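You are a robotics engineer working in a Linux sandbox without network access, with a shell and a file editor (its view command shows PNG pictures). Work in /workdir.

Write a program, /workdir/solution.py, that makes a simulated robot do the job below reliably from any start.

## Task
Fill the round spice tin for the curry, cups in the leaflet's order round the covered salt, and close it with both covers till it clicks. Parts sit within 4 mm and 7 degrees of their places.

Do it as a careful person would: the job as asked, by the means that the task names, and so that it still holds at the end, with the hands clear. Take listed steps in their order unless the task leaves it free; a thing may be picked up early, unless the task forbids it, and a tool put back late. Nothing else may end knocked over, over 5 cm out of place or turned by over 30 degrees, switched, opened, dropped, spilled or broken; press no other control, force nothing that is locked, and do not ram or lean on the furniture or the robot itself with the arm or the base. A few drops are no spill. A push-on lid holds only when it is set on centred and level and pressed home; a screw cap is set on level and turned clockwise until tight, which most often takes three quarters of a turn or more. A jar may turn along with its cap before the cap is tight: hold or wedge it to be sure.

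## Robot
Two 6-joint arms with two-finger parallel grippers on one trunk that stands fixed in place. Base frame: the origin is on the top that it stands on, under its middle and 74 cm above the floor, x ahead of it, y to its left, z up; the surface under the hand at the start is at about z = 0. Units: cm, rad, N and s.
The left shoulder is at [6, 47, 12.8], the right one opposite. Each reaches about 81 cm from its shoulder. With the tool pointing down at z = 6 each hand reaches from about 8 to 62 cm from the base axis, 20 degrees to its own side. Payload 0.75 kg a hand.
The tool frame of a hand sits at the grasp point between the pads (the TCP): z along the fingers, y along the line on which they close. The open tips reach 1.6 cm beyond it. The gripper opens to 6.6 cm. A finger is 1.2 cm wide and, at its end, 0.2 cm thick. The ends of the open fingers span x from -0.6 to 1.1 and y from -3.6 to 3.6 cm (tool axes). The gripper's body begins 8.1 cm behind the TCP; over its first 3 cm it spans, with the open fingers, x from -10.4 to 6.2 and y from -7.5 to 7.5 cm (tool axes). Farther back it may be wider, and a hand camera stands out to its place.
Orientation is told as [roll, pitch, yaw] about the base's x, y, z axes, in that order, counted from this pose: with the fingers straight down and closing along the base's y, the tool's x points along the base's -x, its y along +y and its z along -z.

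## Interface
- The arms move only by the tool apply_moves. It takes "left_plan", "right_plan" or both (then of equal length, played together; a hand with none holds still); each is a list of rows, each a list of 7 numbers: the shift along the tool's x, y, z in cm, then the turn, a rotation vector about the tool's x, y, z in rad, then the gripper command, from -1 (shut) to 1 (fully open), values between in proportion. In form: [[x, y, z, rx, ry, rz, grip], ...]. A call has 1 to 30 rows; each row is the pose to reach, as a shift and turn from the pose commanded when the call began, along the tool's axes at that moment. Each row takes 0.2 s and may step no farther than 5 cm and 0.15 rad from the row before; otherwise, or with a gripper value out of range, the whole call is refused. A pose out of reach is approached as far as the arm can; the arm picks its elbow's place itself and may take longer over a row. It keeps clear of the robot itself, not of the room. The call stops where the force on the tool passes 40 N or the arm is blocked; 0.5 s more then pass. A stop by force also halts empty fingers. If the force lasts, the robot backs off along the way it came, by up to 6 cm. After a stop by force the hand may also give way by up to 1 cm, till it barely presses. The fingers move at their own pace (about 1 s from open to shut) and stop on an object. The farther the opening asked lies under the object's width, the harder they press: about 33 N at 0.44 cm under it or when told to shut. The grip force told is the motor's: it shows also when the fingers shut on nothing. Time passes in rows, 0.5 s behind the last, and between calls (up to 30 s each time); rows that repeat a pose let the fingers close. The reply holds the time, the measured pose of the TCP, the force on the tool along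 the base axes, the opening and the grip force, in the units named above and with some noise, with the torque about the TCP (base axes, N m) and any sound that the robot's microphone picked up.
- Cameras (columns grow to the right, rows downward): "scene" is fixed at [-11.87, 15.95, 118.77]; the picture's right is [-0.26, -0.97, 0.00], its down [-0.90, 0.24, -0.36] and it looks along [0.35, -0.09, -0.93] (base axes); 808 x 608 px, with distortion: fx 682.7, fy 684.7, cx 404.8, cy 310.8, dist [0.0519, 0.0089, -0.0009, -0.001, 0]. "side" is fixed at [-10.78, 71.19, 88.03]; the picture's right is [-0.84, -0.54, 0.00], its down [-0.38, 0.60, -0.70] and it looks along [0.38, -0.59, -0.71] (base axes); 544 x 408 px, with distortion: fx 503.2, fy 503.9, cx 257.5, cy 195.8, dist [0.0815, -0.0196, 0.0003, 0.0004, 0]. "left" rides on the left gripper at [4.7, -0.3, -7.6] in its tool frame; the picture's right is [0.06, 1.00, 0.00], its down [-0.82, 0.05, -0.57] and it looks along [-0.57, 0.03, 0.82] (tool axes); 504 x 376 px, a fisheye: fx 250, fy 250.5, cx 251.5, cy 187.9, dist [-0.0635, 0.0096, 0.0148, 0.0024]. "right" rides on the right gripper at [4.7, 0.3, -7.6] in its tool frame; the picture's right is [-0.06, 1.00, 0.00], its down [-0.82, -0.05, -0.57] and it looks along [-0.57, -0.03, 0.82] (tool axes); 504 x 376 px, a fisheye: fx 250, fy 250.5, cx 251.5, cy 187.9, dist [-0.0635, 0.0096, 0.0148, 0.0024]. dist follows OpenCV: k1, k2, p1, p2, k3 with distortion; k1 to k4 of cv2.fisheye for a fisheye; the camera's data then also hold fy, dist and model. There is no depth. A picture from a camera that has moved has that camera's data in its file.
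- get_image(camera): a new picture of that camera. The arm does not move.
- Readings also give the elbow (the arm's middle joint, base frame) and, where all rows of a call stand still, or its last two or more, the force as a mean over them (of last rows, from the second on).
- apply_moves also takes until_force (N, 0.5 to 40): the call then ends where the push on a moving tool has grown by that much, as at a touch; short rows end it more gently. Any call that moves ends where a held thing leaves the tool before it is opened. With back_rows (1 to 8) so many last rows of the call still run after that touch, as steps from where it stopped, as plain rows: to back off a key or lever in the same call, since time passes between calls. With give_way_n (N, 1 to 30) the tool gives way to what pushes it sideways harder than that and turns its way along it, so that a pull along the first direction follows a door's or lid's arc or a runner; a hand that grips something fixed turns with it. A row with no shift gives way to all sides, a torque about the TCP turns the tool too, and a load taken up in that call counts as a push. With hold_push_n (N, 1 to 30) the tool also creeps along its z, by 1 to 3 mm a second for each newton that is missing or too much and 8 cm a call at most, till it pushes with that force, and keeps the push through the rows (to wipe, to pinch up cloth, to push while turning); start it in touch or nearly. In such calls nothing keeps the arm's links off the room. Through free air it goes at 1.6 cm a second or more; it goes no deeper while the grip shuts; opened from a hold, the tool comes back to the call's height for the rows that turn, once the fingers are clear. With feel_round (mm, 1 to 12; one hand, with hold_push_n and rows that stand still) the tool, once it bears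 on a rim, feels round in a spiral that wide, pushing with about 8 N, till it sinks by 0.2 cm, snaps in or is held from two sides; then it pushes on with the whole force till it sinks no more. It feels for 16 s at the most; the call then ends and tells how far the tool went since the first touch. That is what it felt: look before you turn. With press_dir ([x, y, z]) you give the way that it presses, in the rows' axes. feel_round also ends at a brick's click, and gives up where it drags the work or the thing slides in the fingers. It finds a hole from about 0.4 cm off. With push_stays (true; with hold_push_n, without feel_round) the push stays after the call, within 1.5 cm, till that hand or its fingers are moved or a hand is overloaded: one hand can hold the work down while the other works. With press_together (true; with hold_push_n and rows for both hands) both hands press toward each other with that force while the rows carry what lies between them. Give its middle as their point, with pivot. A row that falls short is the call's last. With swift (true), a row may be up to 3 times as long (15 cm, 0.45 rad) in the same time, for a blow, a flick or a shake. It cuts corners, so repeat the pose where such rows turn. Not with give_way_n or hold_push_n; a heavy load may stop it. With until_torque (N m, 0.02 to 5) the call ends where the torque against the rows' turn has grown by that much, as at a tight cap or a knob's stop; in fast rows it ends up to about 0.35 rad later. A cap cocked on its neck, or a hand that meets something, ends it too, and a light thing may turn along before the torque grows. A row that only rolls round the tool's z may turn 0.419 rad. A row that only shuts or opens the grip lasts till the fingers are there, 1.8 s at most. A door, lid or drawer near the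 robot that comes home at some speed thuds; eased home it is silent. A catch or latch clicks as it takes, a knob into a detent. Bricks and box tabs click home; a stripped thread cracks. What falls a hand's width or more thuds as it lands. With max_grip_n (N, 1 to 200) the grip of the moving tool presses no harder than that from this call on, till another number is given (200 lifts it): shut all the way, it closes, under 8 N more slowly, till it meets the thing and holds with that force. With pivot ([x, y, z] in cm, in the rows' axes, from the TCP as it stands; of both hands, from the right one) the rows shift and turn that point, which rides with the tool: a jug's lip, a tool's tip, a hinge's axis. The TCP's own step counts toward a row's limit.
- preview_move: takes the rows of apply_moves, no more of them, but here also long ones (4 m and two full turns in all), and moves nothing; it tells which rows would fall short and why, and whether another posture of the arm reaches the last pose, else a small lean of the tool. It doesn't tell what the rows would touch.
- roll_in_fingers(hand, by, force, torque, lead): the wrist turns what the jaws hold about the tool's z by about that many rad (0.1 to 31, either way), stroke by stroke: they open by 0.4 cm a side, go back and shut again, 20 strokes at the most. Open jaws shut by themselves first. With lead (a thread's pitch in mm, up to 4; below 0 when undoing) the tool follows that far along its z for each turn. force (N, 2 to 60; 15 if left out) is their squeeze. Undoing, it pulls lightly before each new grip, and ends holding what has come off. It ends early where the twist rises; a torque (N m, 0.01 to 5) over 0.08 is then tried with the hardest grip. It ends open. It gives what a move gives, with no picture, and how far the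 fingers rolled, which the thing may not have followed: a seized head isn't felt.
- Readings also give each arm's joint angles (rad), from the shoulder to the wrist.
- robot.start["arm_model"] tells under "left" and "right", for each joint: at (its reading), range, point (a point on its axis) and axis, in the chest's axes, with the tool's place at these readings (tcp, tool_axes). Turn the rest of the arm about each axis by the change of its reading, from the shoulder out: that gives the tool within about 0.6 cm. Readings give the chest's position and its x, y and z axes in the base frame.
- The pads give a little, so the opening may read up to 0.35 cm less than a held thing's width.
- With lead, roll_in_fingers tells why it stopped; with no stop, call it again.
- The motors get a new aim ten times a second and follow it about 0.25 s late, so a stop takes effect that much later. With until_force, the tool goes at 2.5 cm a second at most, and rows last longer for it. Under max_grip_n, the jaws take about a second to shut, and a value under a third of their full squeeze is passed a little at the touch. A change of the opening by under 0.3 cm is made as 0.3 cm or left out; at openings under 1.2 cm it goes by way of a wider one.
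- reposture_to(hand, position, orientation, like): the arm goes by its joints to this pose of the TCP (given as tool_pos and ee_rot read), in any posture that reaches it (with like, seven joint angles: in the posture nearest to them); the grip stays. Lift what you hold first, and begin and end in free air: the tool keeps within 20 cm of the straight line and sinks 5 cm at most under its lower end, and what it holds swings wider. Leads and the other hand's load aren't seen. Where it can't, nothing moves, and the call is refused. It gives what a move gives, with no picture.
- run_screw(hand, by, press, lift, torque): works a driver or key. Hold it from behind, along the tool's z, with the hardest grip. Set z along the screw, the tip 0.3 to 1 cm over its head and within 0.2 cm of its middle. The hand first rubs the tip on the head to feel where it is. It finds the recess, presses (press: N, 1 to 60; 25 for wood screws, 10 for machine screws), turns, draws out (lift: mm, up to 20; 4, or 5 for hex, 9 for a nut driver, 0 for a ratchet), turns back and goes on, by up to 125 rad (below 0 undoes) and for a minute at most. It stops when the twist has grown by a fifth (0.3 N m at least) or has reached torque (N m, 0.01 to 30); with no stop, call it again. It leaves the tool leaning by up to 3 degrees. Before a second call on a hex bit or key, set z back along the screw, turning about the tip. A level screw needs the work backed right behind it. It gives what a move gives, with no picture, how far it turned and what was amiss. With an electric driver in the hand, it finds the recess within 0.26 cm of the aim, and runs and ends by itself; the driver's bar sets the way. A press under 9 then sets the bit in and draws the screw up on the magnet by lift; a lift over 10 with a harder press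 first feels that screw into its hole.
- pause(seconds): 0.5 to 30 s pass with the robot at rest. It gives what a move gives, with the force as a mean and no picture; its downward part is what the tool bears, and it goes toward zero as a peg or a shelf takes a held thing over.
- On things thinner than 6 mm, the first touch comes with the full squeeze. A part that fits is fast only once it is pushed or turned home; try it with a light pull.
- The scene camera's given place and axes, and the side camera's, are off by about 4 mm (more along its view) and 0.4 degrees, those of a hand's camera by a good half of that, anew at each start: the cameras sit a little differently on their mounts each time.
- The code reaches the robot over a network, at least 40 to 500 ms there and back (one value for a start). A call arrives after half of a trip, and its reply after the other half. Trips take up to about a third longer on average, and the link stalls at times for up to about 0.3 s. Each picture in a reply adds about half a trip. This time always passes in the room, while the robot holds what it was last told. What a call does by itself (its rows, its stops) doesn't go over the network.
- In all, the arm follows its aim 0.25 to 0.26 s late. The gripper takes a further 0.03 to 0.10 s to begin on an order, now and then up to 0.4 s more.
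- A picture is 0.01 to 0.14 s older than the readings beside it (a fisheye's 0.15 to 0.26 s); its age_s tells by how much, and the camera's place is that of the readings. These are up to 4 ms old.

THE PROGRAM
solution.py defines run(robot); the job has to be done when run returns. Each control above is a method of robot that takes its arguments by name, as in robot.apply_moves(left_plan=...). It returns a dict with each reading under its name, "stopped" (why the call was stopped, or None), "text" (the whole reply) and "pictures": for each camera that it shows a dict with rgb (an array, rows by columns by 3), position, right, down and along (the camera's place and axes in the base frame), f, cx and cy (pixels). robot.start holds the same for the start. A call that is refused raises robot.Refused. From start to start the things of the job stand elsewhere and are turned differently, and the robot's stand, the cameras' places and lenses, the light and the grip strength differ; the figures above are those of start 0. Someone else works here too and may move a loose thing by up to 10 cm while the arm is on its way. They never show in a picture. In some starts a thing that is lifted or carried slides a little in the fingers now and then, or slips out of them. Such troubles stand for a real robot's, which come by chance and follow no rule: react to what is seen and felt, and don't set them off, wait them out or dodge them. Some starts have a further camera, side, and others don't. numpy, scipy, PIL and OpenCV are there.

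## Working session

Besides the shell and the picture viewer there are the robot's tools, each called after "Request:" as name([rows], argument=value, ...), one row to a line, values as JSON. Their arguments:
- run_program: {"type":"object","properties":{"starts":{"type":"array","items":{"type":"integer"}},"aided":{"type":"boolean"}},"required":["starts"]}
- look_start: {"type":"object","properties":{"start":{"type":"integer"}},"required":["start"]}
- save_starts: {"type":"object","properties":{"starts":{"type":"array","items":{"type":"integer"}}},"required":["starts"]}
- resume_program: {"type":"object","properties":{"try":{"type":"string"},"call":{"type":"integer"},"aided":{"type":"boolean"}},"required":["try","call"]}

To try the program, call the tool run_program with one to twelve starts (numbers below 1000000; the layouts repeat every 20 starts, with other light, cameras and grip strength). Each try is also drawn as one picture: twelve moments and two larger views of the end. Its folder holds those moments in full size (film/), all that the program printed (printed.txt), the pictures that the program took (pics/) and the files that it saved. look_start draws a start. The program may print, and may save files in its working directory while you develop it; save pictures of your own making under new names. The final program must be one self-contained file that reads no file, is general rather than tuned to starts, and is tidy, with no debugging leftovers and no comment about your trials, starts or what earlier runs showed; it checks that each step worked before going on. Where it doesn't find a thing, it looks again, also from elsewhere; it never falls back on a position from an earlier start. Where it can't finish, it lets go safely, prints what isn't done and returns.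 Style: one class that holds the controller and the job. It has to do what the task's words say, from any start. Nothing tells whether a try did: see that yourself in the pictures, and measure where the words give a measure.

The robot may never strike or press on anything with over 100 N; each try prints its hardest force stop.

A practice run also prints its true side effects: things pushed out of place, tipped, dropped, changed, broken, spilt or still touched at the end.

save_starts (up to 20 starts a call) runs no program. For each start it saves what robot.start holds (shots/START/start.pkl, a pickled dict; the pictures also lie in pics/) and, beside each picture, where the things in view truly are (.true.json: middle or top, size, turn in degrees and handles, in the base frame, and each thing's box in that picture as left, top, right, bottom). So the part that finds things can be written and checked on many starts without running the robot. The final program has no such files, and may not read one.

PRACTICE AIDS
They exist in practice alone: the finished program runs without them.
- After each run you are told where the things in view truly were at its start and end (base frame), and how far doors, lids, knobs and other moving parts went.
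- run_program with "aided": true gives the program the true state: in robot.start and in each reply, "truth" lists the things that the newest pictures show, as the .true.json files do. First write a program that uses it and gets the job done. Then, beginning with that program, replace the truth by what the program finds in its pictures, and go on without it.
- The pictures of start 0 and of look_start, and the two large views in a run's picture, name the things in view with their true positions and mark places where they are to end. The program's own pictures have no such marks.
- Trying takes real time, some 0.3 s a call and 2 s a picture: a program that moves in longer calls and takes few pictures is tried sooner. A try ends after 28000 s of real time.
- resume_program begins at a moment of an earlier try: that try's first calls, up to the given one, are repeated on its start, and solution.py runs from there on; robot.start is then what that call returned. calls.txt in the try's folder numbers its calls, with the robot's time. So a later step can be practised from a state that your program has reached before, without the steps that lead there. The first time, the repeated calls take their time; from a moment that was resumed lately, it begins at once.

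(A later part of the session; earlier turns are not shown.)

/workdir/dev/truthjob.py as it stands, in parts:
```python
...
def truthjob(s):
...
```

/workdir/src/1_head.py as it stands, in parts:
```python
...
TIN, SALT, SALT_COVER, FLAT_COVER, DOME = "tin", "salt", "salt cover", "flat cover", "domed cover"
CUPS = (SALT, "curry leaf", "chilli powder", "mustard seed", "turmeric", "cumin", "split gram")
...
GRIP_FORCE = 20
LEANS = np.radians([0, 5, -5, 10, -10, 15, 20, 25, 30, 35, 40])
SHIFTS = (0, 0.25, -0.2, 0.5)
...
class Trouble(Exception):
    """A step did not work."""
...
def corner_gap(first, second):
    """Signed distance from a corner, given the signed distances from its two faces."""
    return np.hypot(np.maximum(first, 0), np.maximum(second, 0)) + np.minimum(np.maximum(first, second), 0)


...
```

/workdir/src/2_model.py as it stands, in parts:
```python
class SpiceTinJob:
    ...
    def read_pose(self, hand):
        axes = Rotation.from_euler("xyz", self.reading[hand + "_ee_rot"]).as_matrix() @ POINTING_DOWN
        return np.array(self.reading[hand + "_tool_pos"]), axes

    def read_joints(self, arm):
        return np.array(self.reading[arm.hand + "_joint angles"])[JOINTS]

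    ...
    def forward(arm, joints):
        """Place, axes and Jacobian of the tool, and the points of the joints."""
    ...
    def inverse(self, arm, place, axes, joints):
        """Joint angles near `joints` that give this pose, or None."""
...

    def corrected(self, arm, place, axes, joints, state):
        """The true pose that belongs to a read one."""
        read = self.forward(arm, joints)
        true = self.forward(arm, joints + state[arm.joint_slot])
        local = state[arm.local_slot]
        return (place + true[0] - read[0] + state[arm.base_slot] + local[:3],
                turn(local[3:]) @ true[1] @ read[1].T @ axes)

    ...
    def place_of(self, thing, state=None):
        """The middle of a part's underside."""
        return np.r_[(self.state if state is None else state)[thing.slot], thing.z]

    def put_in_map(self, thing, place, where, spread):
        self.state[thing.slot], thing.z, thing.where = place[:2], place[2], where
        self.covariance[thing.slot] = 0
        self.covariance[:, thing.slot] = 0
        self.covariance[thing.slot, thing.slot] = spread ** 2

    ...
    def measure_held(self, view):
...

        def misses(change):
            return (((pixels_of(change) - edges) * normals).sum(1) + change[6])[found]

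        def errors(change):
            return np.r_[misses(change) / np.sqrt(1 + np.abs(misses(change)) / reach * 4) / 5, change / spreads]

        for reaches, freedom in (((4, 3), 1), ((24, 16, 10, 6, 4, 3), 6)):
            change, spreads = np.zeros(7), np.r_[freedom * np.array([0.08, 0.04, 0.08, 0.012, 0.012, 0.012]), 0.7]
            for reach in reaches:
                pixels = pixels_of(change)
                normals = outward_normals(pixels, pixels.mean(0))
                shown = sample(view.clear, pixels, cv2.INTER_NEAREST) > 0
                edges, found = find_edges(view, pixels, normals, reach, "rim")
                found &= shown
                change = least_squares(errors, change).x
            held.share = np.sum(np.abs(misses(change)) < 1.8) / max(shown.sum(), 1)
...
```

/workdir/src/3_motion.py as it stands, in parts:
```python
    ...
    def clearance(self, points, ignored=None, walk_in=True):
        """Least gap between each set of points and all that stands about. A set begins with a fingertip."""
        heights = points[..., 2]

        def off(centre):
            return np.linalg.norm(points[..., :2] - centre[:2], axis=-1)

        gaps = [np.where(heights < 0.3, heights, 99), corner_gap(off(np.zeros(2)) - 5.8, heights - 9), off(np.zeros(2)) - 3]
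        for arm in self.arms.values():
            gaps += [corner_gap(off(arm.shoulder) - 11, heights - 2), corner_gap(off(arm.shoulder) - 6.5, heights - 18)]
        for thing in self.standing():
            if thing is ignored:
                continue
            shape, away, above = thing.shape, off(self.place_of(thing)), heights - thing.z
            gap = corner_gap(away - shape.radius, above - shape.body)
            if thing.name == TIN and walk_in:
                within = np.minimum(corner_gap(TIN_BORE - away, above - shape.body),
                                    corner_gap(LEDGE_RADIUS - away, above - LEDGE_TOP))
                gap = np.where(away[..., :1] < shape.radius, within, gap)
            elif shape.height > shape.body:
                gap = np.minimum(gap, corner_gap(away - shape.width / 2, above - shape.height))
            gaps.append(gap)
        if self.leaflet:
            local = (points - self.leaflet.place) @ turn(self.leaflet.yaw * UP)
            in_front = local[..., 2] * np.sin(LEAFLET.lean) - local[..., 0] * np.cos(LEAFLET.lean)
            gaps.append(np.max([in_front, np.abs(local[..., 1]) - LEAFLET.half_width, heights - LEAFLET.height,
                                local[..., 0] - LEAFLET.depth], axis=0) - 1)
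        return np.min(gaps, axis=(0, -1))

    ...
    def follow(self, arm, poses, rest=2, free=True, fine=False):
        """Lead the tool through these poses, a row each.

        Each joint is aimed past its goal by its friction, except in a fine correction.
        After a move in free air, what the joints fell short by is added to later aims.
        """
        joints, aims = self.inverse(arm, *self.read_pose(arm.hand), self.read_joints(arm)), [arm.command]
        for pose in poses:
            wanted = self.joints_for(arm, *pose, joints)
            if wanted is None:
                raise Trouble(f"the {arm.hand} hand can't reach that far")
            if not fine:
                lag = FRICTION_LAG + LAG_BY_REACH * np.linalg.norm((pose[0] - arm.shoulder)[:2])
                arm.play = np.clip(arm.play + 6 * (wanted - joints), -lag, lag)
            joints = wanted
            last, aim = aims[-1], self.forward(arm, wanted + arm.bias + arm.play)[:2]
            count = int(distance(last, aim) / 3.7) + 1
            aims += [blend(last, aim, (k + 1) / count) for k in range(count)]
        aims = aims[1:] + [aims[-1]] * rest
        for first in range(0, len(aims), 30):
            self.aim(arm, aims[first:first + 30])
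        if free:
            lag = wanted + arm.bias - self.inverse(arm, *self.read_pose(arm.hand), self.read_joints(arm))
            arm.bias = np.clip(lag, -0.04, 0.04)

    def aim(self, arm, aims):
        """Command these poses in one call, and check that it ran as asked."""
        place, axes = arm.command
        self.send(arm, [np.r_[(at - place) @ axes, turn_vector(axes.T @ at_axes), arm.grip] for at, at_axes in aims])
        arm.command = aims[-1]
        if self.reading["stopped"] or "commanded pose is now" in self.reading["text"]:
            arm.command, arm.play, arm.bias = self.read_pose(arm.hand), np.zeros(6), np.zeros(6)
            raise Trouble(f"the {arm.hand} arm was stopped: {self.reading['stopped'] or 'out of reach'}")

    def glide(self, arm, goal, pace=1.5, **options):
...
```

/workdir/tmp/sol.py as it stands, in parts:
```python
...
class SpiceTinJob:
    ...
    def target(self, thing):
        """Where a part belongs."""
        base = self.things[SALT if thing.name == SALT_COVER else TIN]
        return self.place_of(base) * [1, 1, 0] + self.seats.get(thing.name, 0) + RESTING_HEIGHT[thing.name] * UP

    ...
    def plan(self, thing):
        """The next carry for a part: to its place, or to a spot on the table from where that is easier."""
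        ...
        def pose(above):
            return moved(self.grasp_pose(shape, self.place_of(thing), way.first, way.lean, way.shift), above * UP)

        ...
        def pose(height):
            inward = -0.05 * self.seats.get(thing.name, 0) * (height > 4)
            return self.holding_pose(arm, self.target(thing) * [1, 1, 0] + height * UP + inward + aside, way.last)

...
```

```bash
cd /workdir; cat dev/debug.py; cat dev/build.sh; cat dev/replay.py; cat dev/t_plan.py; ls runs
```

```text
# ======== practice only ========
import copy, pickle, traceback, time as _time
np.set_printoptions(precision=2, suppress=True, linewidth=220)
_NM = {'round spice tin': TIN, 'flat inner cover': FLAT_COVER}


class Recorder:
    def __init__(s, robot):
        s.robot, s.start, s.Refused, s.calls, s.n = robot, robot.start, getattr(robot, 'Refused', Exception), [], 0

    def __getattr__(s, name):
        def call(**kw):
            r = getattr(s.robot, name)(**kw)
            s.n += 1
            k = dict(r)
            k['pictures'] = {c: {**p, 'rgb': cv2.imencode('.png', p['rgb'])[1]} for c, p in r.get('pictures', {}).items()}
            s.calls.append((name, kw, k)); s.last = r
            return r
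        return call


class Debug(SpiceTinJob):
    out = []
    snaps = {}
    truth = {}
    washeld = set()

    def note(s, t):
        s.log('TROUBLE', t); print('T', s.robot.n, str(t)[:70])

    def bear_down(s, arm, pose, force):
        super().bear_down(arm, pose, force)
        s.log('  bear', force, s.held_place(arm) - s.target(arm.held.thing), 'F', s.reading[arm.hand + '_mean force'])

    def log(s, *a):
        s.out.append(f'{s.robot.n:4d} {s.reading["time_s"]:6.1f} ' + ' '.join(str(x) for x in a))

    def send(s, arm, rows, **o):
        super().send(arm, rows, **o)
        ex = [l for l in s.reading['text'].split('\n') if not l.startswith(('left_', 'right_', 'chest', 'time_s', 'left joints', 'right joints'))]
        if ex or o: s.log('   TEXT', o, ex, s.reading['stopped'])

    def follow(s, arm, poses, *a, **o):
        p0 = s.tool_pose(arm)[0]
        r = super().follow(arm, poses, *a, **o)
        p, R = s.tool_pose(arm); h = arm.hand
        s.log('  fine' if o.get('fine') else '  move', h[0], len(poses), 'by', poses[-1][0] - p0, 'err', p - poses[-1][0], np.degrees(turn_vector(R @ poses[-1][1].T)).round(1),
              'F', np.array(s.reading.get(h + '_mean force', s.reading[h + '_contact_force'])).round(0), 'op', s.opening(arm), 'b', (arm.bias * 1000).round().astype(int))
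        return r

    def set_fingers(s, arm, opening, **o):
        p0 = s.tool_pose(arm)[0]
        super().set_fingers(arm, opening, **o)
        s.log('  fingers', round(opening, 2), '->', s.opening(arm), s.reading[arm.hand + '_grasp_force'], 'shift', s.tool_pose(arm)[0] - p0)

    def look(s, camera):
        arm = s.arms.get(camera)
        p0 = s.tool_pose(arm)[0] if arm else 0
        snap = copy.deepcopy({k: x for k, x in s.__dict__.items() if k not in ('robot', 'out', 'snaps', 'reading')})
        v = super().look(camera)
        s.snaps[s.robot.n] = snap
        t = ''
        T = s.robot.last.get('truth') or []
        T = T['things'] if isinstance(T, dict) else T
        T = {_NM.get(x['name'], x['name'].replace(' cup', '')): x for x in T}
        if arm:
            p, R = s.tool_pose(arm); t = f'inn {p - p0}'
            if arm.held:
                h = arm.held; up = R @ h.axes[:, 2]
                t += f' HELD {h.share:.2f}{" SLID" * h.slid} off {h.offset} at {p + R @ h.offset} tilt {np.degrees(up[:2]).round(1)}'
                if h.thing.name in T:
                    x = T[h.thing.name]; t += f' true {x["centre"][:2]} {x["foot_top_z"]} {x["tilt"]}'
        for k, x in T.items():
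            old = s.truth.get(k)
            if old and k in s.things and s.things[k].where != 'hand' and k not in s.washeld and (np.linalg.norm(np.array(x['centre']) - old['centre']) > 0.6 or abs(x['tilt'] - old['tilt']) > 3): s.log('MOVED', k, old['centre'], x['centre'], x['tilt'], old['yaw'], x['yaw'])
            if k in s.washeld and s.things[k].where != 'hand': s.log('   RELEASED', k, x['centre'], x['foot_top_z'], 'tilt', x['tilt'], 'tin', s.truth[TIN]['centre'] if TIN in s.truth else ''); s.washeld.discard(k)
            s.truth[k] = x
        s.washeld |= {k for k, x in s.things.items() if x.where == 'hand'}
        s.log(' look', camera, len(v.seen), 'missed %s' % v.missed if v.missed else '', t)
        return v

    def pick(s, thing, way):
        s.log('PICK', thing.name, s.place_of(thing), way.arm.hand, 'cost %.1f lean %.0f shift %.2f head %.0f' % (way.cost, np.degrees(way.lean), way.shift, np.degrees(way.first)), 'RELAY %s' % way.spot if way.spot is not None else '')
        return super().pick(thing, way)

    def rise(s, arm):
        if arm.held: s.washeld.add(arm.held.thing.name)
        return super().rise(arm)

    def put(s, thing, way, *a):
        s.log('PUT', thing.name, s.target(thing), 'head %.0f' % np.degrees(way.last))
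        r = super().put(thing, way, *a)
        s.log('DONE', thing.name, 'off', s.place_of(thing) - s.target(thing))
        return r


def run(robot):
    rec = Recorder(robot)
    job = Debug(rec); job.out = []
    t0 = _time.process_time()
    try:
        job.work()
    except Exception:
        job.log(traceback.format_exc()); print(traceback.format_exc()[-500:])
    finally:
        print('calls', rec.n, 'time', job.reading['time_s'], 'cpu %.0f' % (_time.process_time() - t0))
        open('log.txt', 'w').write('\n'.join(job.out) + '\n')
        if type(robot).__name__ != 'Replay': pickle.dump((robot.start, rec.calls), open('rec.pkl', 'wb')); pickle.dump(job.snaps, open('snaps.pkl', 'wb'))
#!/bin/bash
# build.sh [extra files...]
cd /workdir; cat src/1_head.py > tmp/sol.py; echo >> tmp/sol.py; cat src/2_model.py src/3_motion.py src/4_job.py "$@" >> tmp/sol.py; python -c "import ast;ast.parse(open('tmp/sol.py').read())" && cp tmp/sol.py solution.py
"""replay.py RUNDIR [call numbers to draw...]: feeds the recorded replies to the current (or own, with OWN=1) program; draws overlays"""
import sys,os,pickle
run=sys.argv[1]; want=[int(x) for x in sys.argv[2:]]
exec(open(run+'/solution.py' if os.environ.get('OWN') else '/workdir/tmp/sol.py').read().replace('def run(robot)','def run_(robot)'))
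sys.path.insert(0,'/workdir/dev'); import plt
class End(BaseException): pass
class Replay:
    class Refused(Exception): pass
    def __init__(s): s.start,s.calls=pickle.load(open(run+'/rec.pkl','rb')); s.n=0; s.last=s.start
    def __getattr__(s,name):
        def call(**kw):
            if s.n>=len(s.calls) or (want and s.n>=max(want)): raise End()
            nm_,k,r=s.calls[s.n]
            if nm_!=name or k.get('camera')!=kw.get('camera'): print('diverged at',s.n+1,nm_,name); raise End()
            s.n+=1; r=dict(r); r['pictures']={c:{**p,'rgb':cv2.imdecode(p['rgb'],-1)} for c,p in r['pictures'].items()}; s.last=r
            return r
        return call
ims=[]
def overlay(job,v,tag):
    S=int(os.environ.get('S',2)); rgb=job.robot.last['pictures'][v.camera]['rgb']
    im=cv2.resize(np.ascontiguousarray(rgb[...,::-1]),None,fx=S,fy=S,interpolation=cv2.INTER_CUBIC)
    im=(255*(im/255)**.75).astype(np.uint8)
    def dots(px,col):
        for p in px: cv2.circle(im,(int((p[0]+.5)*S),int((p[1]+.5)*S)),1,col,-1)
    for t in job.standing():
        P=job.place_of(t)+circle(*t.shape.ring,48); px=project(v,P); ok=job.in_sight(v,P,t)
        dots(px[ok],(0,255,0) if t.name in v.seen else (0,0,255) if t.name in v.missed else (255,255,0))
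    if v.arm and v.arm.held:
        h=v.arm.held; dots(to_pixels(v,job.tool_to_camera(v.arm,h.offset+circle(*h.thing.shape.ring,48)@h.axes.T)),(255,0,255))
    im=cv2.resize(im,(504*S,376*S)); cv2.putText(im,tag,(3,16),0,.6,(0,255,255),1); ims.append(im)
class R(Debug):
    def look(s,camera,*a,**k):
        v=super().look(camera,*a,**k)
        if s.robot.n in want: overlay(s,v,str(s.robot.n)); print(s.out[-1])
        return v
if __name__=='__main__':
    job=R(Replay()); job.out=[]
    try: job.work()
    except End: pass
    except Exception: print(traceback.format_exc()[-400:])
    open('/workdir/tmp/replay.txt','w').write('\n'.join(job.out)+'\n')
    if ims: plt.grid(ims,min(len(ims),int(os.environ.get('C',2))),'/workdir/tmp/a.png')
exec(open('dev/truthjob.py').read())
for s in map(int,sys.argv[1:]):
    job,T=truthjob(s); tin=job.place_of(job.things[TIN]); out=[]; t0=time.time()
    for n,z in [(c,.35) for c in CUPS]+[(SALT_COVER,3.5),(FLAT_COVER,5.4),(DOME,5.8)]:
        th=job.things[n]; goal=tin+job.seats.get(n,0)+z*UP
        best=(np.inf,);bp=(np.inf,)
        for arm in job.arms.values():
            for lean in np.radians([-10,-5,0,5,10,15,20,25,30,35,40]):
                for shift in ((-.2,0,.25,.5) if n in CUPS[1:] else (0,)):
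                    c,h=job.best_heading(arm,th,goal,lean,shift,th.shape.width+.5); c+=1.5*abs(lean)+.5*abs(shift)
                    if c==np.inf: continue
                    if c<bp[0]: bp=(c,arm.hand[0],round(np.degrees(lean)),shift)
                    if th.where is None or c>best[0]: continue
                    c2,h2=job.best_heading(arm,th,job.place_of(th),lean,shift,6.6)
                    if c+c2<best[0]: best=(c+c2,arm.hand[0],round(np.degrees(lean)),shift)
        f=lambda b:'%.1f%s%d/%g'%b if len(b)>1 else 'X'
        out.append(f(best) if best[0]<bp[0]+1.2 else f(best)+'['+f(bp)+']')
        job.put_in_map(th,goal,'tin',.1)
    print(s,tin[:2],' '.join(out),'%.0fs'%(time.time()-t0),flush=True)
002_start0
003_start0
003_start18
003_start2
004_start2
005_start8
006_start2
006_start8
007_start4
007_start7
008_start2
008_start8
009_start8
010_start8
011_start0
011_start1
011_start3
011_start4
011_start5
011_start6
012_start1
```

```bash
cd /workdir; grep -hE "reach|meet" runs/011_start1/log.txt | cut -c1-420 | head -8; cat dev/truthjob.py; cat dev/t_self.py | head -30
```

```text
  36   69.6    TEXT {} ["left hand out of reach, approached as far as the arm can: row 6 (row 6: the arm would meet the robot's body; short by 0.9 cm and 0.0 rad)"] None
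  38   71.3    TEXT {} ["left hand out of reach, approached as far as the arm can: row 1 (row 1: the arm would meet the robot's body; short by 0.5 cm and 0.017 rad)"] None
  39   72.6    TEXT {} ["left hand out of reach, approached as far as the arm can: row 2 (row 2: the arm would meet the robot's body; short by 0.6 cm and 0.0 rad)"] None
  46   86.6    TEXT {} ["left hand out of reach, approached as far as the arm can: row 3 (row 3: the arm would meet the robot's body; short by 0.3 cm and 0.0 rad)"] None
import pickle,json,sys,time
exec(open('/workdir/tmp/sol.py').read())
np.set_printoptions(precision=2,suppress=True,linewidth=190)
NM={'round spice tin':TIN,'flat inner cover':FLAT_COVER}
nm=lambda n:NM.get(n,n.replace(' cup',''))
def truthjob(s):
    st=pickle.load(open(f'/workdir/shots/{s}/start.pkl','rb')); job=SpiceTinJob(Record(start=st)); T={}
    for cn in st['pictures']: T.update({nm(t['name']):t for t in json.load(open(f'/workdir/shots/{s}/pics/000_{cn}.true.json'))['things']})
    for n,t in T.items():
        if n in job.things: job.put_in_map(job.things[n],np.r_[t['centre'][:2],0],'table',.1)
    if 'leaflet' in T:
        a=np.radians(T['leaflet']['yaw']+90); c=np.r_[T['leaflet']['centre'][:2],0]-9.9*level(a)
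    else: a=0;c=np.array([61.4,8.8,0])
    job.leaflet=Record(place=c,yaw=a,order=list(CUPS[1:]))
    angle=np.radians((T[TIN]['yaw']+30)%60); angle-=np.pi/3*round(angle/(np.pi/3))
    job.seats={name:SEAT_PITCH*level(angle-k*np.pi/3) for k,name in enumerate(job.leaflet.order)}; job.seats[SALT]=np.zeros(3)
    return job,T
import pickle,re
exec(open('/workdir/tmp/sol.py').read().replace('def run(robot)','def run_(robot)'))
o=pickle.load(open('/workdir/runs/012_start1/self.pkl','rb'))
start=pickle.load(open('/workdir/shots/1/start.pkl','rb'))
job=SpiceTinJob(Record(start=start)); arm=job.arms['left']; P=hand_points(6.6)
for kind,az,lean,roll,t in o:
    m=re.search(r'row (\d+): ([^;]*)',t)
    if not m: print(kind,az,lean,roll,t[:60]); continue
    k=int(m[1])-2; a=np.radians(az)
    if kind=='sh': r=24-.5*k; p=arm.shoulder*[1,1,0]+r*level(a)+3.8*UP; R=tool_axes(a+np.radians(roll),np.radians(lean)); c=arm.shoulder
    else: r=20-.5*k; p=r*level(a)+3.8*UP; R=tool_axes(bearing(12*level(a)-arm.shoulder)+np.radians(roll),0); c=np.zeros(3)
    Q=p+P@R.T; d=np.linalg.norm((Q-c)[:,:2],axis=1); i=d.argmin()
    print(kind,az,lean,roll,'r',r,m[2][-14:],'mine %.1f'%job.clearance(Q[None])[0],'nearest %.1f'%d[i],'z %.1f'%Q[i,2],P[i].round(1),job.posture(arm,(p,R)) is not None)
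```

```bash
cd /workdir; grep -hE "TEXT" runs/0*/log.txt | sed -E 's/^ *[0-9]+ +[0-9.]+ +//' | sed -E 's/[0-9]+(\.[0-9]+)?/N/g' | cut -c1-330 | sort | uniq -c | sort -rn | head -20
```

```text
     96 TEXT {'max_grip_n': N} [] None
     13 TEXT {} ['heard: snap'] None
      4 TEXT {} ["right hand out of reach, approached as far as the arm can: row N (row N: the arm would meet the robot's body; short by N cm and N rad)"] None
      4 TEXT {} ["left hand out of reach, approached as far as the arm can: row N (row N: the arm would meet the robot's body; short by N cm and N rad)"] None
      3 TEXT {} ['stopped in row N (right hand): the held thing left the tool; the commanded pose is now the measured one'] stopped in row N (right hand): the held thing left the tool; the commanded pose is now the measured one
      1 TEXT {'hold_push_n': N, 'press_dir': [N, N, N]} [] None
      1 TEXT {'hold_push_n': N, 'press_dir': [N, -N, N]} ['heard: snap'] None
```

```bash
cd /workdir; python - <<'E'
import re
def sub(f,a,b):
    s=open(f).read(); assert s.count(a)==1,(f,a,s.count(a)); open(f,'w').write(s.replace(a,b))
sub('src/3_motion.py','corner_gap(off(arm.shoulder) - 6.5, heights - 18)','corner_gap(off(arm.shoulder) - 9.8, heights - 18)')
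sub('src/1_head.py','LEANS = np.radians([0, 5, -5, 10, -10, 15, 20, 25, 30, 35, 40])','LEANS = np.radians([0, 5, -5, 10, -10, 15, -15, 20, -20, 25, -25, 30, 35, 40])')
sub('src/3_motion.py','''        if self.reading["stopped"] or "commanded pose is now" in self.reading["text"]:
            arm.command, arm.play, arm.bias = self.read_pose(arm.hand), np.zeros(6), np.zeros(6)
            raise Trouble(f"the {arm.hand} arm was stopped: {self.reading['stopped'] or 'out of reach'}")
''','''        if self.reading["stopped"]:
            arm.command, arm.play, arm.bias = self.read_pose(arm.hand), np.zeros(6), np.zeros(6)
            raise Trouble(self.reading["stopped"])
        if "out of reach" in self.reading["text"]:
            arm.command = self.forward(arm, self.exact_joints(arm) + arm.bias + arm.play)[:2]
            raise Trouble(f"the {arm.hand} hand fell short of its goal")
''')
sub('src/3_motion.py','joints, aims = self.inverse(arm, *self.read_pose(arm.hand), self.read_joints(arm)), [arm.command]','joints, aims = self.exact_joints(arm), [arm.command]')
sub('src/3_motion.py','''            lag = wanted + arm.bias - self.inverse(arm, *self.read_pose(arm.hand), self.read_joints(arm))
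            arm.bias = np.clip(lag, -0.04, 0.04)''','''            arm.bias = np.clip(wanted + arm.bias - self.exact_joints(arm), -0.04, 0.04)''')
sub('src/2_model.py','''    def corrected(self,''','''    def exact_joints(self, arm):
        """The joint readings, refined by the reading of the tool's pose."""
        joints = self.inverse(arm, *self.read_pose(arm.hand), self.read_joints(arm))
        return self.read_joints(arm) if joints is None else joints

    def corrected(self,''')
E
grep -h MOVED runs/011*/log.txt runs/008*/log.txt | cut -c1-150 | head -20
dev/build.sh; cat > dev/t_plan.py <<'E'
exec(open('dev/truthjob.py').read())
for s in map(int,sys.argv[1:]):
    job,T=truthjob(s); tin=job.place_of(job.things[TIN]); out=[]; t0=time.time(); del job.seats[SALT]
    for n in (*CUPS,SALT_COVER,FLAT_COVER,DOME):
        th=job.things[n]
        if th.where is None: out.append('?'); job.put_in_map(th,job.target(th),'tin',.1); continue
        for k in range(3):
            try: w=job.plan(th)
            except Trouble: out.append('XXX'); break
            out.append('%.1f%s%d%s'%(w.cost,w.arm.hand[0],round(np.degrees(w.lean)),'>' if w.spot is not None else ''))
            if w.spot is None: break
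            job.put_in_map(th,w.spot,'table',.1)
        job.put_in_map(th,job.target(th),'tin',.1)
    print(s,tin[:2].round(),' '.join(out).replace('> ','>'),'%.0fs'%(time.time()-t0),flush=True)
E
nproc; (for g in "0 1 2 3 4" "5 6 7 8 9" "10 11 12 13 14" "15 16 17 18 19"; do OMP_NUM_THREADS=1 python dev/t_plan.py $g & done; wait) | sort -n
```

```text
  76  130.0 MOVED chilli powder [53.6, 11.6, 1.7] [58.0, 9.1, 1.7] 0 -23.0 -21.0
 281  428.7 MOVED domed cover [36.4, -34.5, 2.1] [36.8, -26.5, 2.1] 0 74.0 74.0
2
0 [42. -6.] 0.1r5 0.6r20 2.2l15>0.5r-5 0.3r-5 1.7l0>0.5r-5 1.6l5 2.4r15 0.8r5 0.8l30 0.3r10 15s
1 [47. 12.] 0.1l0 0.9l-15 1.0l15 1.6l25 0.4l-5 0.5l-5 2.7r15>1.0l5 0.8l0 0.1l0 1.3r0>0.1l5 11s
2 [33. -5.] 0.0r0 0.9l30 1.1l35 0.3r-5 0.9l0 0.3l0 0.8r5 0.7r0 0.4l15 0.0r0 10s
3 [43.  6.] 0.9l25 0.6l20 1.2l20 2.1r0>0.9l5 0.4l-5 0.4l0 2.4r0>1.2l5 1.4r30 0.2l5 0.9r30 14s
4 [40.  0.] 0.4r15 0.9l25 0.9r0 2.9l35>0.5r0 1.0l5 0.4l-5 1.5l5 0.9r15 0.4l15 0.4r15 12s
5 [37.  5.] 0.3l10 0.4l10 0.7l15 0.6r0 0.4l-5 0.4l-5 2.3r0>1.1l5 0.9r20 0.0l0 0.6r20 11s
6 [ 35. -10.] 0.0r0 0.3r0 0.9r15 0.3r-5 0.8r15 1.5r35 0.8r5 0.7r0 0.8l25 0.0r0 9s
7 [39. -1.] 0.3r10 0.9l25 1.3l35 0.3r-5 0.9r10 0.4l-5 2.4r0>1.2l5 0.8r10 0.4l15 0.3r10 11s
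8 [32.  2.] 0.1r5 0.4l0 0.6l15 0.4r-5 0.6l-5 0.4l-5 1.3l5 0.8r5 0.0l0 0.3r10 9s
9 [ 19. -11.] 0.0r0 1.1l30 1.0l30 0.4r-5 0.9r20 1.2r35 1.9r15 0.7r0 0.4l15 0.0r0 18s
10 [39.  0.] 0.4r10 0.8l25 0.9r0 0.7r-5 0.7l0 0.4l-5 2.3r0>1.1l5 0.9r10 0.3l10 0.4r15 12s
11 [47. -1.] 0.7r25 1.2l40 3.6l35 0.9r0 2.2l-10 1.1r35 3.5r40 1.2r25 0.7l25 0.7r25 10s
12 [43. 14.] 0.5l20 0.3l5 0.4l5 2.6r30>0.5l-5 0.3l-5 0.5l-5 1.4l10 1.4l35 0.0l0 1.2r0>0.0l0 11s
13 [42. -1.] 0.4r15 1.0l30 1.7l35 0.4r0 0.8l0 1.0l5 3.1l-20 0.9r15 0.5l20 0.5r15 11s
14 [36. -7.] 0.0r0 1.1l35 1.6l0>0.4r-5 0.6r0 1.1l0 1.0l0 1.2r5 1.0r-5 0.7l25 0.0r0 15s
15 [36. -1.] 0.1r5 0.8l25 0.5r-5 1.3r-15 0.6l0 0.3l-5 1.9l10 0.8r5 0.3l10 0.2r5 11s
16 [40.  0.] 0.4r15 0.9l25 1.5l35 0.4r-5 2.0r35 0.4l-5 2.6r0>1.3l5 0.9r15 0.4l15 0.4r15 16s
17 [37. -4.] 0.0r0 0.9l30 1.8l5>0.4r-5 0.4r-5 0.6l0 1.2l-5 1.5r10 0.7r0 0.5l15 0.1r5 14s
18 [42. -2.] 0.4r10 0.8r25 1.5l35 0.4r-5 1.6l-5 0.5l0 2.2l-10 0.9r15 0.5l20 0.4r15 11s
19 [33.  7.] 0.9r20 0.3l0 0.4l5 0.6l5 1.3r35 0.4l-5 2.2r0>1.0l5 0.9l15 0.0l0 0.6r20 10s
```

```bash
cd /workdir; python - <<'E'
def sub(f,a,b):
    s=open(f).read(); assert s.count(a)==1,(f,a,s.count(a)); open(f,'w').write(s.replace(a,b))
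sub('src/2_model.py','np.r_[freedom * np.array([0.08, 0.04, 0.08, 0.012, 0.012, 0.012]), 0.7]','np.array([0.08 * freedom, 0.03, 0.08 * freedom, 0.004, 0.012 * freedom, 0.004, 0.7])')
E
dev/build.sh dev/debug.py
```

```text
(no output)
```

Request:
run_program(starts=[1,7,9,11,12,13], aided=true)

```text
start 1: the program ran to its end; ended at 741 s after 382 calls; force stops 0; side effects: none; picture: runs/013_start1/film.png
truly, at the start (base frame, cm): round spice tin middle [46.6, 11.7, 3.3], turned -110.0 degrees; salt cup middle [23.8, 18.0, 1.7], turned 158.0 degrees; turmeric cup middle [17.4, 27.2, 1.7], turned 102.0 degrees; mustard seed cup middle [20.7, -14.1, 1.7], turned -122.0 degrees; chilli powder cup middle [34.9, 36.7, 1.7], turned -65.0 degrees; curry leaf cup middle [8.0, 32.3, 1.7], turned -76.0 degrees; split gram cup middle [51.5, -8.4, 1.7], turned 86.0 degrees; cumin cup middle [33.5, 54.1, 1.7], turned 157.0 degrees; flat inner cover middle [52.0, 42.5, 0.9], turned -99.0 degrees; salt cover middle [26.4, 5.3, 1.0], turned -140.0 degrees; domed cover middle [44.5, -26.8, 2.1], turned -102.0 degrees
truly, at the end (base frame, cm): round spice tin middle [46.7, 11.7, 3.3], turned -110.0 degrees; salt cup middle [46.7, 11.8, 2.1], turned 175.0 degrees; turmeric cup middle [17.6, 27.3, 1.7], turned 103.0 degrees; mustard seed cup middle [20.7, -14.1, 1.7], turned -122.0 degrees; chilli powder cup middle [34.9, 36.7, 1.7], turned -65.0 degrees; curry leaf cup middle [3.4, 15.7, 2.8], turned 30.0 degrees; split gram cup middle [51.5, -8.4, 1.7], turned 86.0 degrees; cumin cup middle [33.5, 54.1, 1.7], turned 157.0 degrees; flat inner cover middle [52.0, 42.5, 0.9], turned -99.0 degrees; salt cover middle [26.4, 5.3, 1.0],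 turned -140.0 degrees; domed cover middle [44.5, -26.8, 2.1], turned -102.0 degrees
T 43 stopped in row 8 (left hand): the held thing left the tool; the comman
T 112 the curry leaf is nowhere to be seen
T 179 the curry leaf is nowhere to be seen
T 246 the curry leaf is nowhere to be seen
T 313 the curry leaf is nowhere to be seen
T 380 the curry leaf is nowhere to be seen
Traceback (most recent call last):
  File "solution.py", line 1376, in run
    job.work()
    ~~~~~~~~^^
  File "solution.py", line 1266, in work
    self.install(self.things[name])
    ~~~~~~~~~~~~^^^^^^^^^^^^^^^^^^^
  File "solution.py", line 1258, in install
    raise Trouble(f"the {thing.name} is not in its place")
<run_path>.Trouble: the curry leaf is not in its place

calls 382 time 739.9 cpu 70

start 7: the program ran to its end; ended at 546 s after 304 calls; force stops 0; side effects: none; picture: runs/013_start7/film.png
truly, at the start (base frame, cm): round spice tin middle [38.6, -0.9, 3.3], turned -82.0 degrees; salt cup middle [19.8, -21.0, 1.7], turned 45.0 degrees; turmeric cup middle [21.6, 8.2, 1.7], turned 153.0 degrees; mustard seed cup middle [16.4, -33.6, 1.7], turned 79.0 degrees; chilli powder cup middle [56.7, 3.3, 1.7], turned 72.0 degrees; curry leaf cup middle [19.3, 26.3, 1.7], turned -168.0 degrees; split gram cup middle [35.2, -19.6, 1.7], turned -78.0 degrees; cumin cup middle [25.2, 17.6, 1.7], turned 22.0 degrees; flat inner cover middle [40.0, 41.6, 0.9], turned 31.0 degrees; salt cover middle [18.1, -9.6, 1.0], turned -141.0 degrees; domed cover middle [52.0, -37.5, 2.1], turned 104.0 degrees; leaflet middle [72.9, 1.2, 13.3], turned -88.0 degrees
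truly, at the end (base frame, cm): round spice tin middle [38.4, -1.1, 3.3], turned -82.0 degrees; salt cup middle [38.4, -1.1, 2.1], turned 39.0 degrees; turmeric cup middle [32.1, -2.1, 2.1], turned -106.0 degrees; mustard seed cup middle [35.9, -7.1, 2.1], turned 86.0 degrees; chilli powder cup middle [42.3, -6.2, 2.1], turned 49.0 degrees; curry leaf cup middle [44.6, -0.2, 2.1], turned -126.0 degrees; split gram cup middle [40.7, 4.8, 2.1], turned 110.0 degrees; cumin cup middle [34.4, 3.9, 2.1], turned 17.0 degrees; flat inner cover middle [38.3, -1.3, 6.3], turned -15.0 degrees; salt cover middle [38.4, -1.1, 4.3], turned -158.0 degrees; domed cover middle [38.4, -1.1, 7.7], turned 148.0 degrees
calls 304 time 545.6 cpu 25

start 9: the program ran to its end; ended at 512 s after 303 calls; force stops 0; side effects: none; picture: runs/013_start9/film.png
truly, at the start (base frame, cm): round spice tin middle [18.6, -10.7, 3.3], turned -86.0 degrees; salt cup middle [15.9, -31.3, 1.7], turned -103.0 degrees; turmeric cup middle [11.9, 12.5, 1.7], turned -24.0 degrees; mustard seed cup middle [33.6, -50.5, 1.7], turned -166.0 degrees; chilli powder cup middle [32.6, 24.0, 1.7], turned -174.0 degrees; curry leaf cup middle [23.1, 18.1, 1.7], turned -165.0 degrees; split gram cup middle [54.3, -10.7, 1.7], turned -55.0 degrees; cumin cup middle [51.0, 2.5, 1.7], turned 38.0 degrees; flat inner cover middle [58.4, 32.5, 0.9], turned -63.0 degrees; salt cover middle [34.8, -23.8, 1.0], turned -25.0 degrees; domed cover middle [51.5, -47.3, 2.1], turned 104.0 degrees; leaflet middle [71.8, -10.6, 13.3], turned -87.0 degrees
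truly, at the end (base frame, cm): round spice tin middle [18.7, -10.5, 3.3], turned -87.0 degrees; salt cup middle [18.7, -10.6, 2.1], turned -93.0 degrees; turmeric cup middle [12.3, -10.8, 2.1], turned 57.0 degrees; mustard seed cup middle [15.9, -16.1, 2.1], turned -102.0 degrees; chilli powder cup middle [22.3, -15.9, 2.1], turned 160.0 degrees; curry leaf cup middle [25.1, -10.2, 2.1], turned -128.0 degrees; split gram cup middle [21.5, -4.8, 2.1], turned -32.0 degrees; cumin cup middle [15.1, -5.2, 2.1], turned 82.0 degrees; flat inner cover middle [18.6, -10.5, 6.2], turned -125.0 degrees; salt cover middle [18.7, -10.6, 4.3], turned 2.0 degrees; domed cover middle [18.7, -10.5, 7.7], turned 176.0 degrees
calls 303 time 512.2 cpu 25

start 11: the program ran to its end; ended at 484 s after 287 calls; force stops 0; side effects: none; picture: runs/013_start11/film.png
truly, at the start (base frame, cm): round spice tin middle [47.3, -0.8, 3.3], turned -102.0 degrees; salt cup middle [35.8, -24.6, 1.7], turned -159.0 degrees; turmeric cup middle [51.0, 18.2, 1.7], turned 49.0 degrees; mustard seed cup middle [25.9, -23.8, 1.7], turned 6.0 degrees; chilli powder cup middle [15.8, 29.8, 1.7], turned 111.0 degrees; curry leaf cup middle [29.5, -7.2, 1.7], turned -122.0 degrees; split gram cup middle [17.3, -7.6, 1.7], turned 155.0 degrees; cumin cup middle [20.1, 9.0, 1.7], turned 81.0 degrees; flat inner cover middle [47.5, 39.1, 0.9], turned 29.0 degrees; salt cover middle [23.5, -39.2, 1.0], turned 162.0 degrees; domed cover middle [45.5, -43.4, 2.1], turned -17.0 degrees; leaflet middle [71.6, 0.0, 13.3], turned -90.0 degrees
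truly, at the end (base frame, cm): round spice tin middle [46.8, -0.9, 3.3], turned -100.0 degrees; salt cup middle [46.7, -0.9, 2.1], turned -145.0 degrees; turmeric cup middle [40.6, 0.2, 2.1], turned 176.0 degrees; mustard seed cup middle [42.8, -5.7, 2.1], turned -4.0 degrees; chilli powder cup middle [48.9, -6.8, 2.1], turned -147.0 degrees; curry leaf cup middle [53.1, -1.9, 2.1], turned -75.0 degrees; split gram cup middle [50.8, 3.9, 2.1], turned -175.0 degrees; cumin cup middle [44.7, 5.2, 2.1], turned -103.0 degrees; flat inner cover middle [46.9, -0.9, 6.2], turned -9.0 degrees; salt cover middle [46.7, -0.9, 4.3], turned -89.0 degrees; domed cover middle [46.8, -0.9, 7.7], turned 28.0 degrees
calls 287 time 483.9 cpu 24

start 12: the program ran to its end; ended at 539 s after 354 calls; force stops 0; side effects: none; picture: runs/013_start12/film.png
truly, at the start (base frame, cm): round spice tin middle [42.8, 14.3, 3.3], turned -50.0 degrees; salt cup middle [27.6, -8.9, 1.7], turned 84.0 degrees; turmeric cup middle [20.5, 13.1, 1.7], turned -19.0 degrees; mustard seed cup middle [56.0, -4.9, 1.7], turned -176.0 degrees; chilli powder cup middle [9.8, 17.5, 1.7], turned -69.0 degrees; curry leaf cup middle [19.4, 0.3, 1.7], turned -91.0 degrees; split gram cup middle [15.1, -11.0, 1.7], turned -161.0 degrees; cumin cup middle [28.5, 55.7, 1.7], turned -70.0 degrees; flat inner cover middle [52.6, 49.4, 0.9], turned -161.0 degrees; salt cover middle [12.1, -21.6, 1.0], turned 39.0 degrees; domed cover middle [47.3, -24.8, 2.1], turned -96.0 degrees; leaflet middle [74.0, 8.9, 13.3], turned -90.0 degrees
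truly, at the end (base frame, cm): round spice tin middle [42.9, 14.0, 3.3], turned -48.0 degrees; flat inner cover middle [42.9, 13.9, 6.3], turned 154.0 degrees; domed cover middle [42.9, 14.0, 7.7], turned -26.0 degrees
T 115 the mustard seed is not where it was
T 310 stopped in row 7 (left hand): the held thing left the tool; the comman
calls 354 time 538.9 cpu 28

start 13: the program ran to its end; ended at 430 s after 284 calls; force stops 0; side effects: none; picture: runs/013_start13/film.png
truly, at the start (base frame, cm): round spice tin middle [42.2, -0.7, 3.3], turned -97.0 degrees; salt cup middle [27.0, -36.8, 1.7], turned -37.0 degrees; turmeric cup middle [27.6, 42.9, 1.7], turned -9.0 degrees; mustard seed cup middle [23.2, -5.8, 1.7], turned 178.0 degrees; chilli powder cup middle [16.9, 19.0, 1.7], turned 38.0 degrees; curry leaf cup middle [29.4, 30.9, 1.7], turned -113.0 degrees; split gram cup middle [24.7, 4.0, 1.7], turned -35.0 degrees; cumin cup middle [51.1, 15.4, 1.7], turned -96.0 degrees; flat inner cover middle [51.9, 39.2, 0.9], turned -43.0 degrees; salt cover middle [41.2, -18.5, 1.0], turned 60.0 degrees; domed cover middle [43.9, -43.5, 2.1], turned -94.0 degrees; leaflet middle [70.8, -7.1, 13.3], turned -95.0 degrees
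truly, at the end (base frame, cm): round spice tin middle [42.2, -1.0, 3.3], turned -97.0 degrees; salt cup middle [42.2, -1.1, 2.1], turned -16.0 degrees; turmeric cup middle [35.9, -0.3, 2.1], turned -10.0 degrees; mustard seed cup middle [38.3, -6.2, 2.1], turned 156.0 degrees; chilli powder cup middle [44.7, -7.0, 2.1], turned 33.0 degrees; curry leaf cup middle [48.5, -1.8, 2.1], turned -86.0 degrees; split gram cup middle [46.0, 4.0, 2.1], turned -96.0 degrees; cumin cup middle [39.7, 4.7, 2.1], turned -133.0 degrees; flat inner cover middle [42.2, -1.0, 6.2], turned -85.0 degrees; salt cover middle [42.2, -1.1, 4.3], turned 68.0 degrees; domed cover middle [42.2, -1.0, 7.7], turned -50.0 degrees
calls 284 time 430.2 cpu 24
```

```bash
cd /workdir; awk '$1>=30 && $1<=50' runs/013_start1/log.txt | cut -c1-210; echo; awk '$1>=300 && $1<=316' runs/013_start12/log.txt | cut -c1-210
```

```text
  30   58.2   fingers 6.1 -> 6.14 0.1 shift [-0.03  0.03 -0.14]
  31   61.1   move l 8 by [0.   0.   6.06] err [ 0.18 -0.08 -0.05] [0.3 0.1 0.2] F [-1.  1. -4.] op 6.14 b [ -1 -31  29   2 -19   1]
  32   61.1    RELEASED salt [46.7, 11.8, 2.1] [0.4, 3.8] tilt 0 tin [46.7, 11.7, 3.3]
  32   61.1  look left 2  inn [-0.01 -0.03  0.03]
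  32   61.1 DONE salt off [0.01 0.06 0.  ]
  33   61.1  look scene 10  
  33   61.1 PICK curry leaf [ 7.97 32.29  0.  ] left cost 0.9 lean -15 shift 0.00 head -82 
  34   67.9   move l 17 by [-38.82  20.03   2.18] err [ 0.07  0.5  -0.27] [-1.4 -0.7  0.2] F [ 1. -5.  0.] op 6.59 b [-1  5 -2  9  2 -6]
  35   67.9  look left 4  inn [0.02 0.05 0.02]
  36   71.2   move l 7 by [-0.08 -0.57 -6.05] err [ 0.08 -0.01 -0.02] [ 0.  -0.1 -0.1] F [-0. -0.  3.] op 6.59 b [ 0  3 -1 12  3 -5]
  37   71.2  look left 1  inn [ 0.01  0.04 -0.  ]
  38   74.1   move l 5 by [-0.09 -0.03 -2.07] err [ 0.07 -0.   -0.06] [ 0.  -0.2  0.1] F [ 1. -1.  3.] op 6.59 b [ 1  0 -2 15  6 -7]
  39   74.1  look left 1  inn [-0.02  0.02  0.01]
  40   76.7    TEXT {'max_grip_n': 20} [] None
  40   76.7   fingers 0 -> 5.47 18.7 shift [-0.03  0.05 -0.06]
  41   79.8   move l 9 by [0.  0.  8.4] err [-0.16  0.08 -0.07] [ 0.1  0.2 -0.3] F [ 1. -0. -4.] op 5.47 b [-3  1 -5 11  6 -5]
  42   79.8  look left 2  inn [ 0.05 -0.04 -0.01] HELD 0.79 off [-0.36 -0.07  3.67] at [ 7.89 32.26  8.34] tilt [ 0.2 -0.2] true [7.9, 32.4] [8.3, 11.7] 0
  42   79.8 PUT curry leaf [52.44  9.54  0.4 ] head -194
  43   83.2    TEXT {} ['stopped in row 8 (left hand): the held thing left the tool; the commanded pose is now the measured one'] stopped in row 8 (left hand): the held thing left the tool; the commanded pose i
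  43   83.2 TROUBLE stopped in row 8 (left hand): the held thing left the tool; the commanded pose is now the measured one
  44   85.2   fingers 2.33 -> 2.3 0.1 shift [-0.   -0.01  0.  ]
  45   85.2    RELEASED curry leaf [3.4, 15.7, 2.8] [-1.0, 6.6] tilt 90 tin [46.7, 11.7, 3.3]
  45   85.2  look left 1  inn [-0.26 -0.05 -0.04]
  46   85.2  look right 2  inn [0.02 0.13 0.04]
  47   85.2  look scene 10  
  48   92.3   move l 16 by [13.42 31.88 10.07] err [-0.14  0.03 -0.4 ] [-0.9  0.4 -0.2] F [ 1. -0. -3.] op 2.3 b [ 14  -3 -11 -14   4  17]
  49   92.3  look scene 9  
  50   92.3  look side 6  

 300  458.9  look left 2  inn [ 0.03 -0.01  0.05]
 301  462.1   move l 10 by [ 0.05 -0.12  0.23] err [ 0.01 -0.1   0.05] [ 0.2 -0.1 -0.2] F [-5.  4. -3.] op 3.38 b [ -3 -12   2   5  -6  -1]
 302  462.1  look left 2  inn [0.01 0.   0.01]
 302  462.1 PICK domed cover [21.53 -0.03  0.  ] left cost 0.0 lean 0 shift 0.00 head -72 
 303  465.4   move l 10 by [-14.66 -20.19  -3.16] err [ 0.22  0.08 -0.33] [ 0.2 -0.2  0.1] F [-3. 10. -2.] op 4.49 b [ -1 -15  -4  11   1   0]
 304  465.4  look left 2  inn [-0.02  0.01  0.06]
 305  467.8   move l 6 by [-0.24 -0.1  -5.82] err [ 0.09 -0.11  0.2 ] [0.1 0.  0.1] F [ 1. -2.  2.] op 4.49 b [  0 -19  10  11 -11  -1]
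 306  467.8  look left 1  inn [-0.01  0.01  0.05]
 307  470.1   move l 5 by [-0.08  0.1  -2.55] err [-0.01 -0.03  0.07] [ 0. -0. -0.] F [ 1. -2.  2.] op 4.49 b [  0 -19  12  12 -13  -1]
 308  470.1  look left 1  inn [-0.01 -0.01  0.01]
 309  471.7    TEXT {'max_grip_n': 20} [] None
 309  471.7   fingers 0 -> 2.87 21.8 shift [-0.01  0.01 -0.07]
 310  474.1    TEXT {} ['stopped in row 7 (left hand): the held thing left the tool; the commanded pose is now the measured one'] stopped in row 7 (left hand): the held thing left the tool; the commanded pose i
 310  474.1 TROUBLE stopped in row 7 (left hand): the held thing left the tool; the commanded pose is now the measured one
 311  475.5   fingers 0.6 -> 0.6 0.0 shift [-0.02  0.05  0.  ]
 312  475.5    RELEASED domed cover [21.2, 0.3, 2.1] [0.0, 4.3] tilt 0 tin [43.0, 13.9, 3.3]
 312  475.5  look left 1  inn [-0.01  0.   -0.06]
 313  475.5  look right 0  inn [-0.   -0.01 -0.04]
 314  475.5  look scene 1  
 315  481.5   move l 21 by [ 8.04 52.08 12.11] err [-0.14  0.04 -0.25] [-1.4  0.4  0.1] F [5. 1. 2.] op 0.6 b [ 22  -4  -5 -23  -3  22]
 316  481.5  look scene 2  
```

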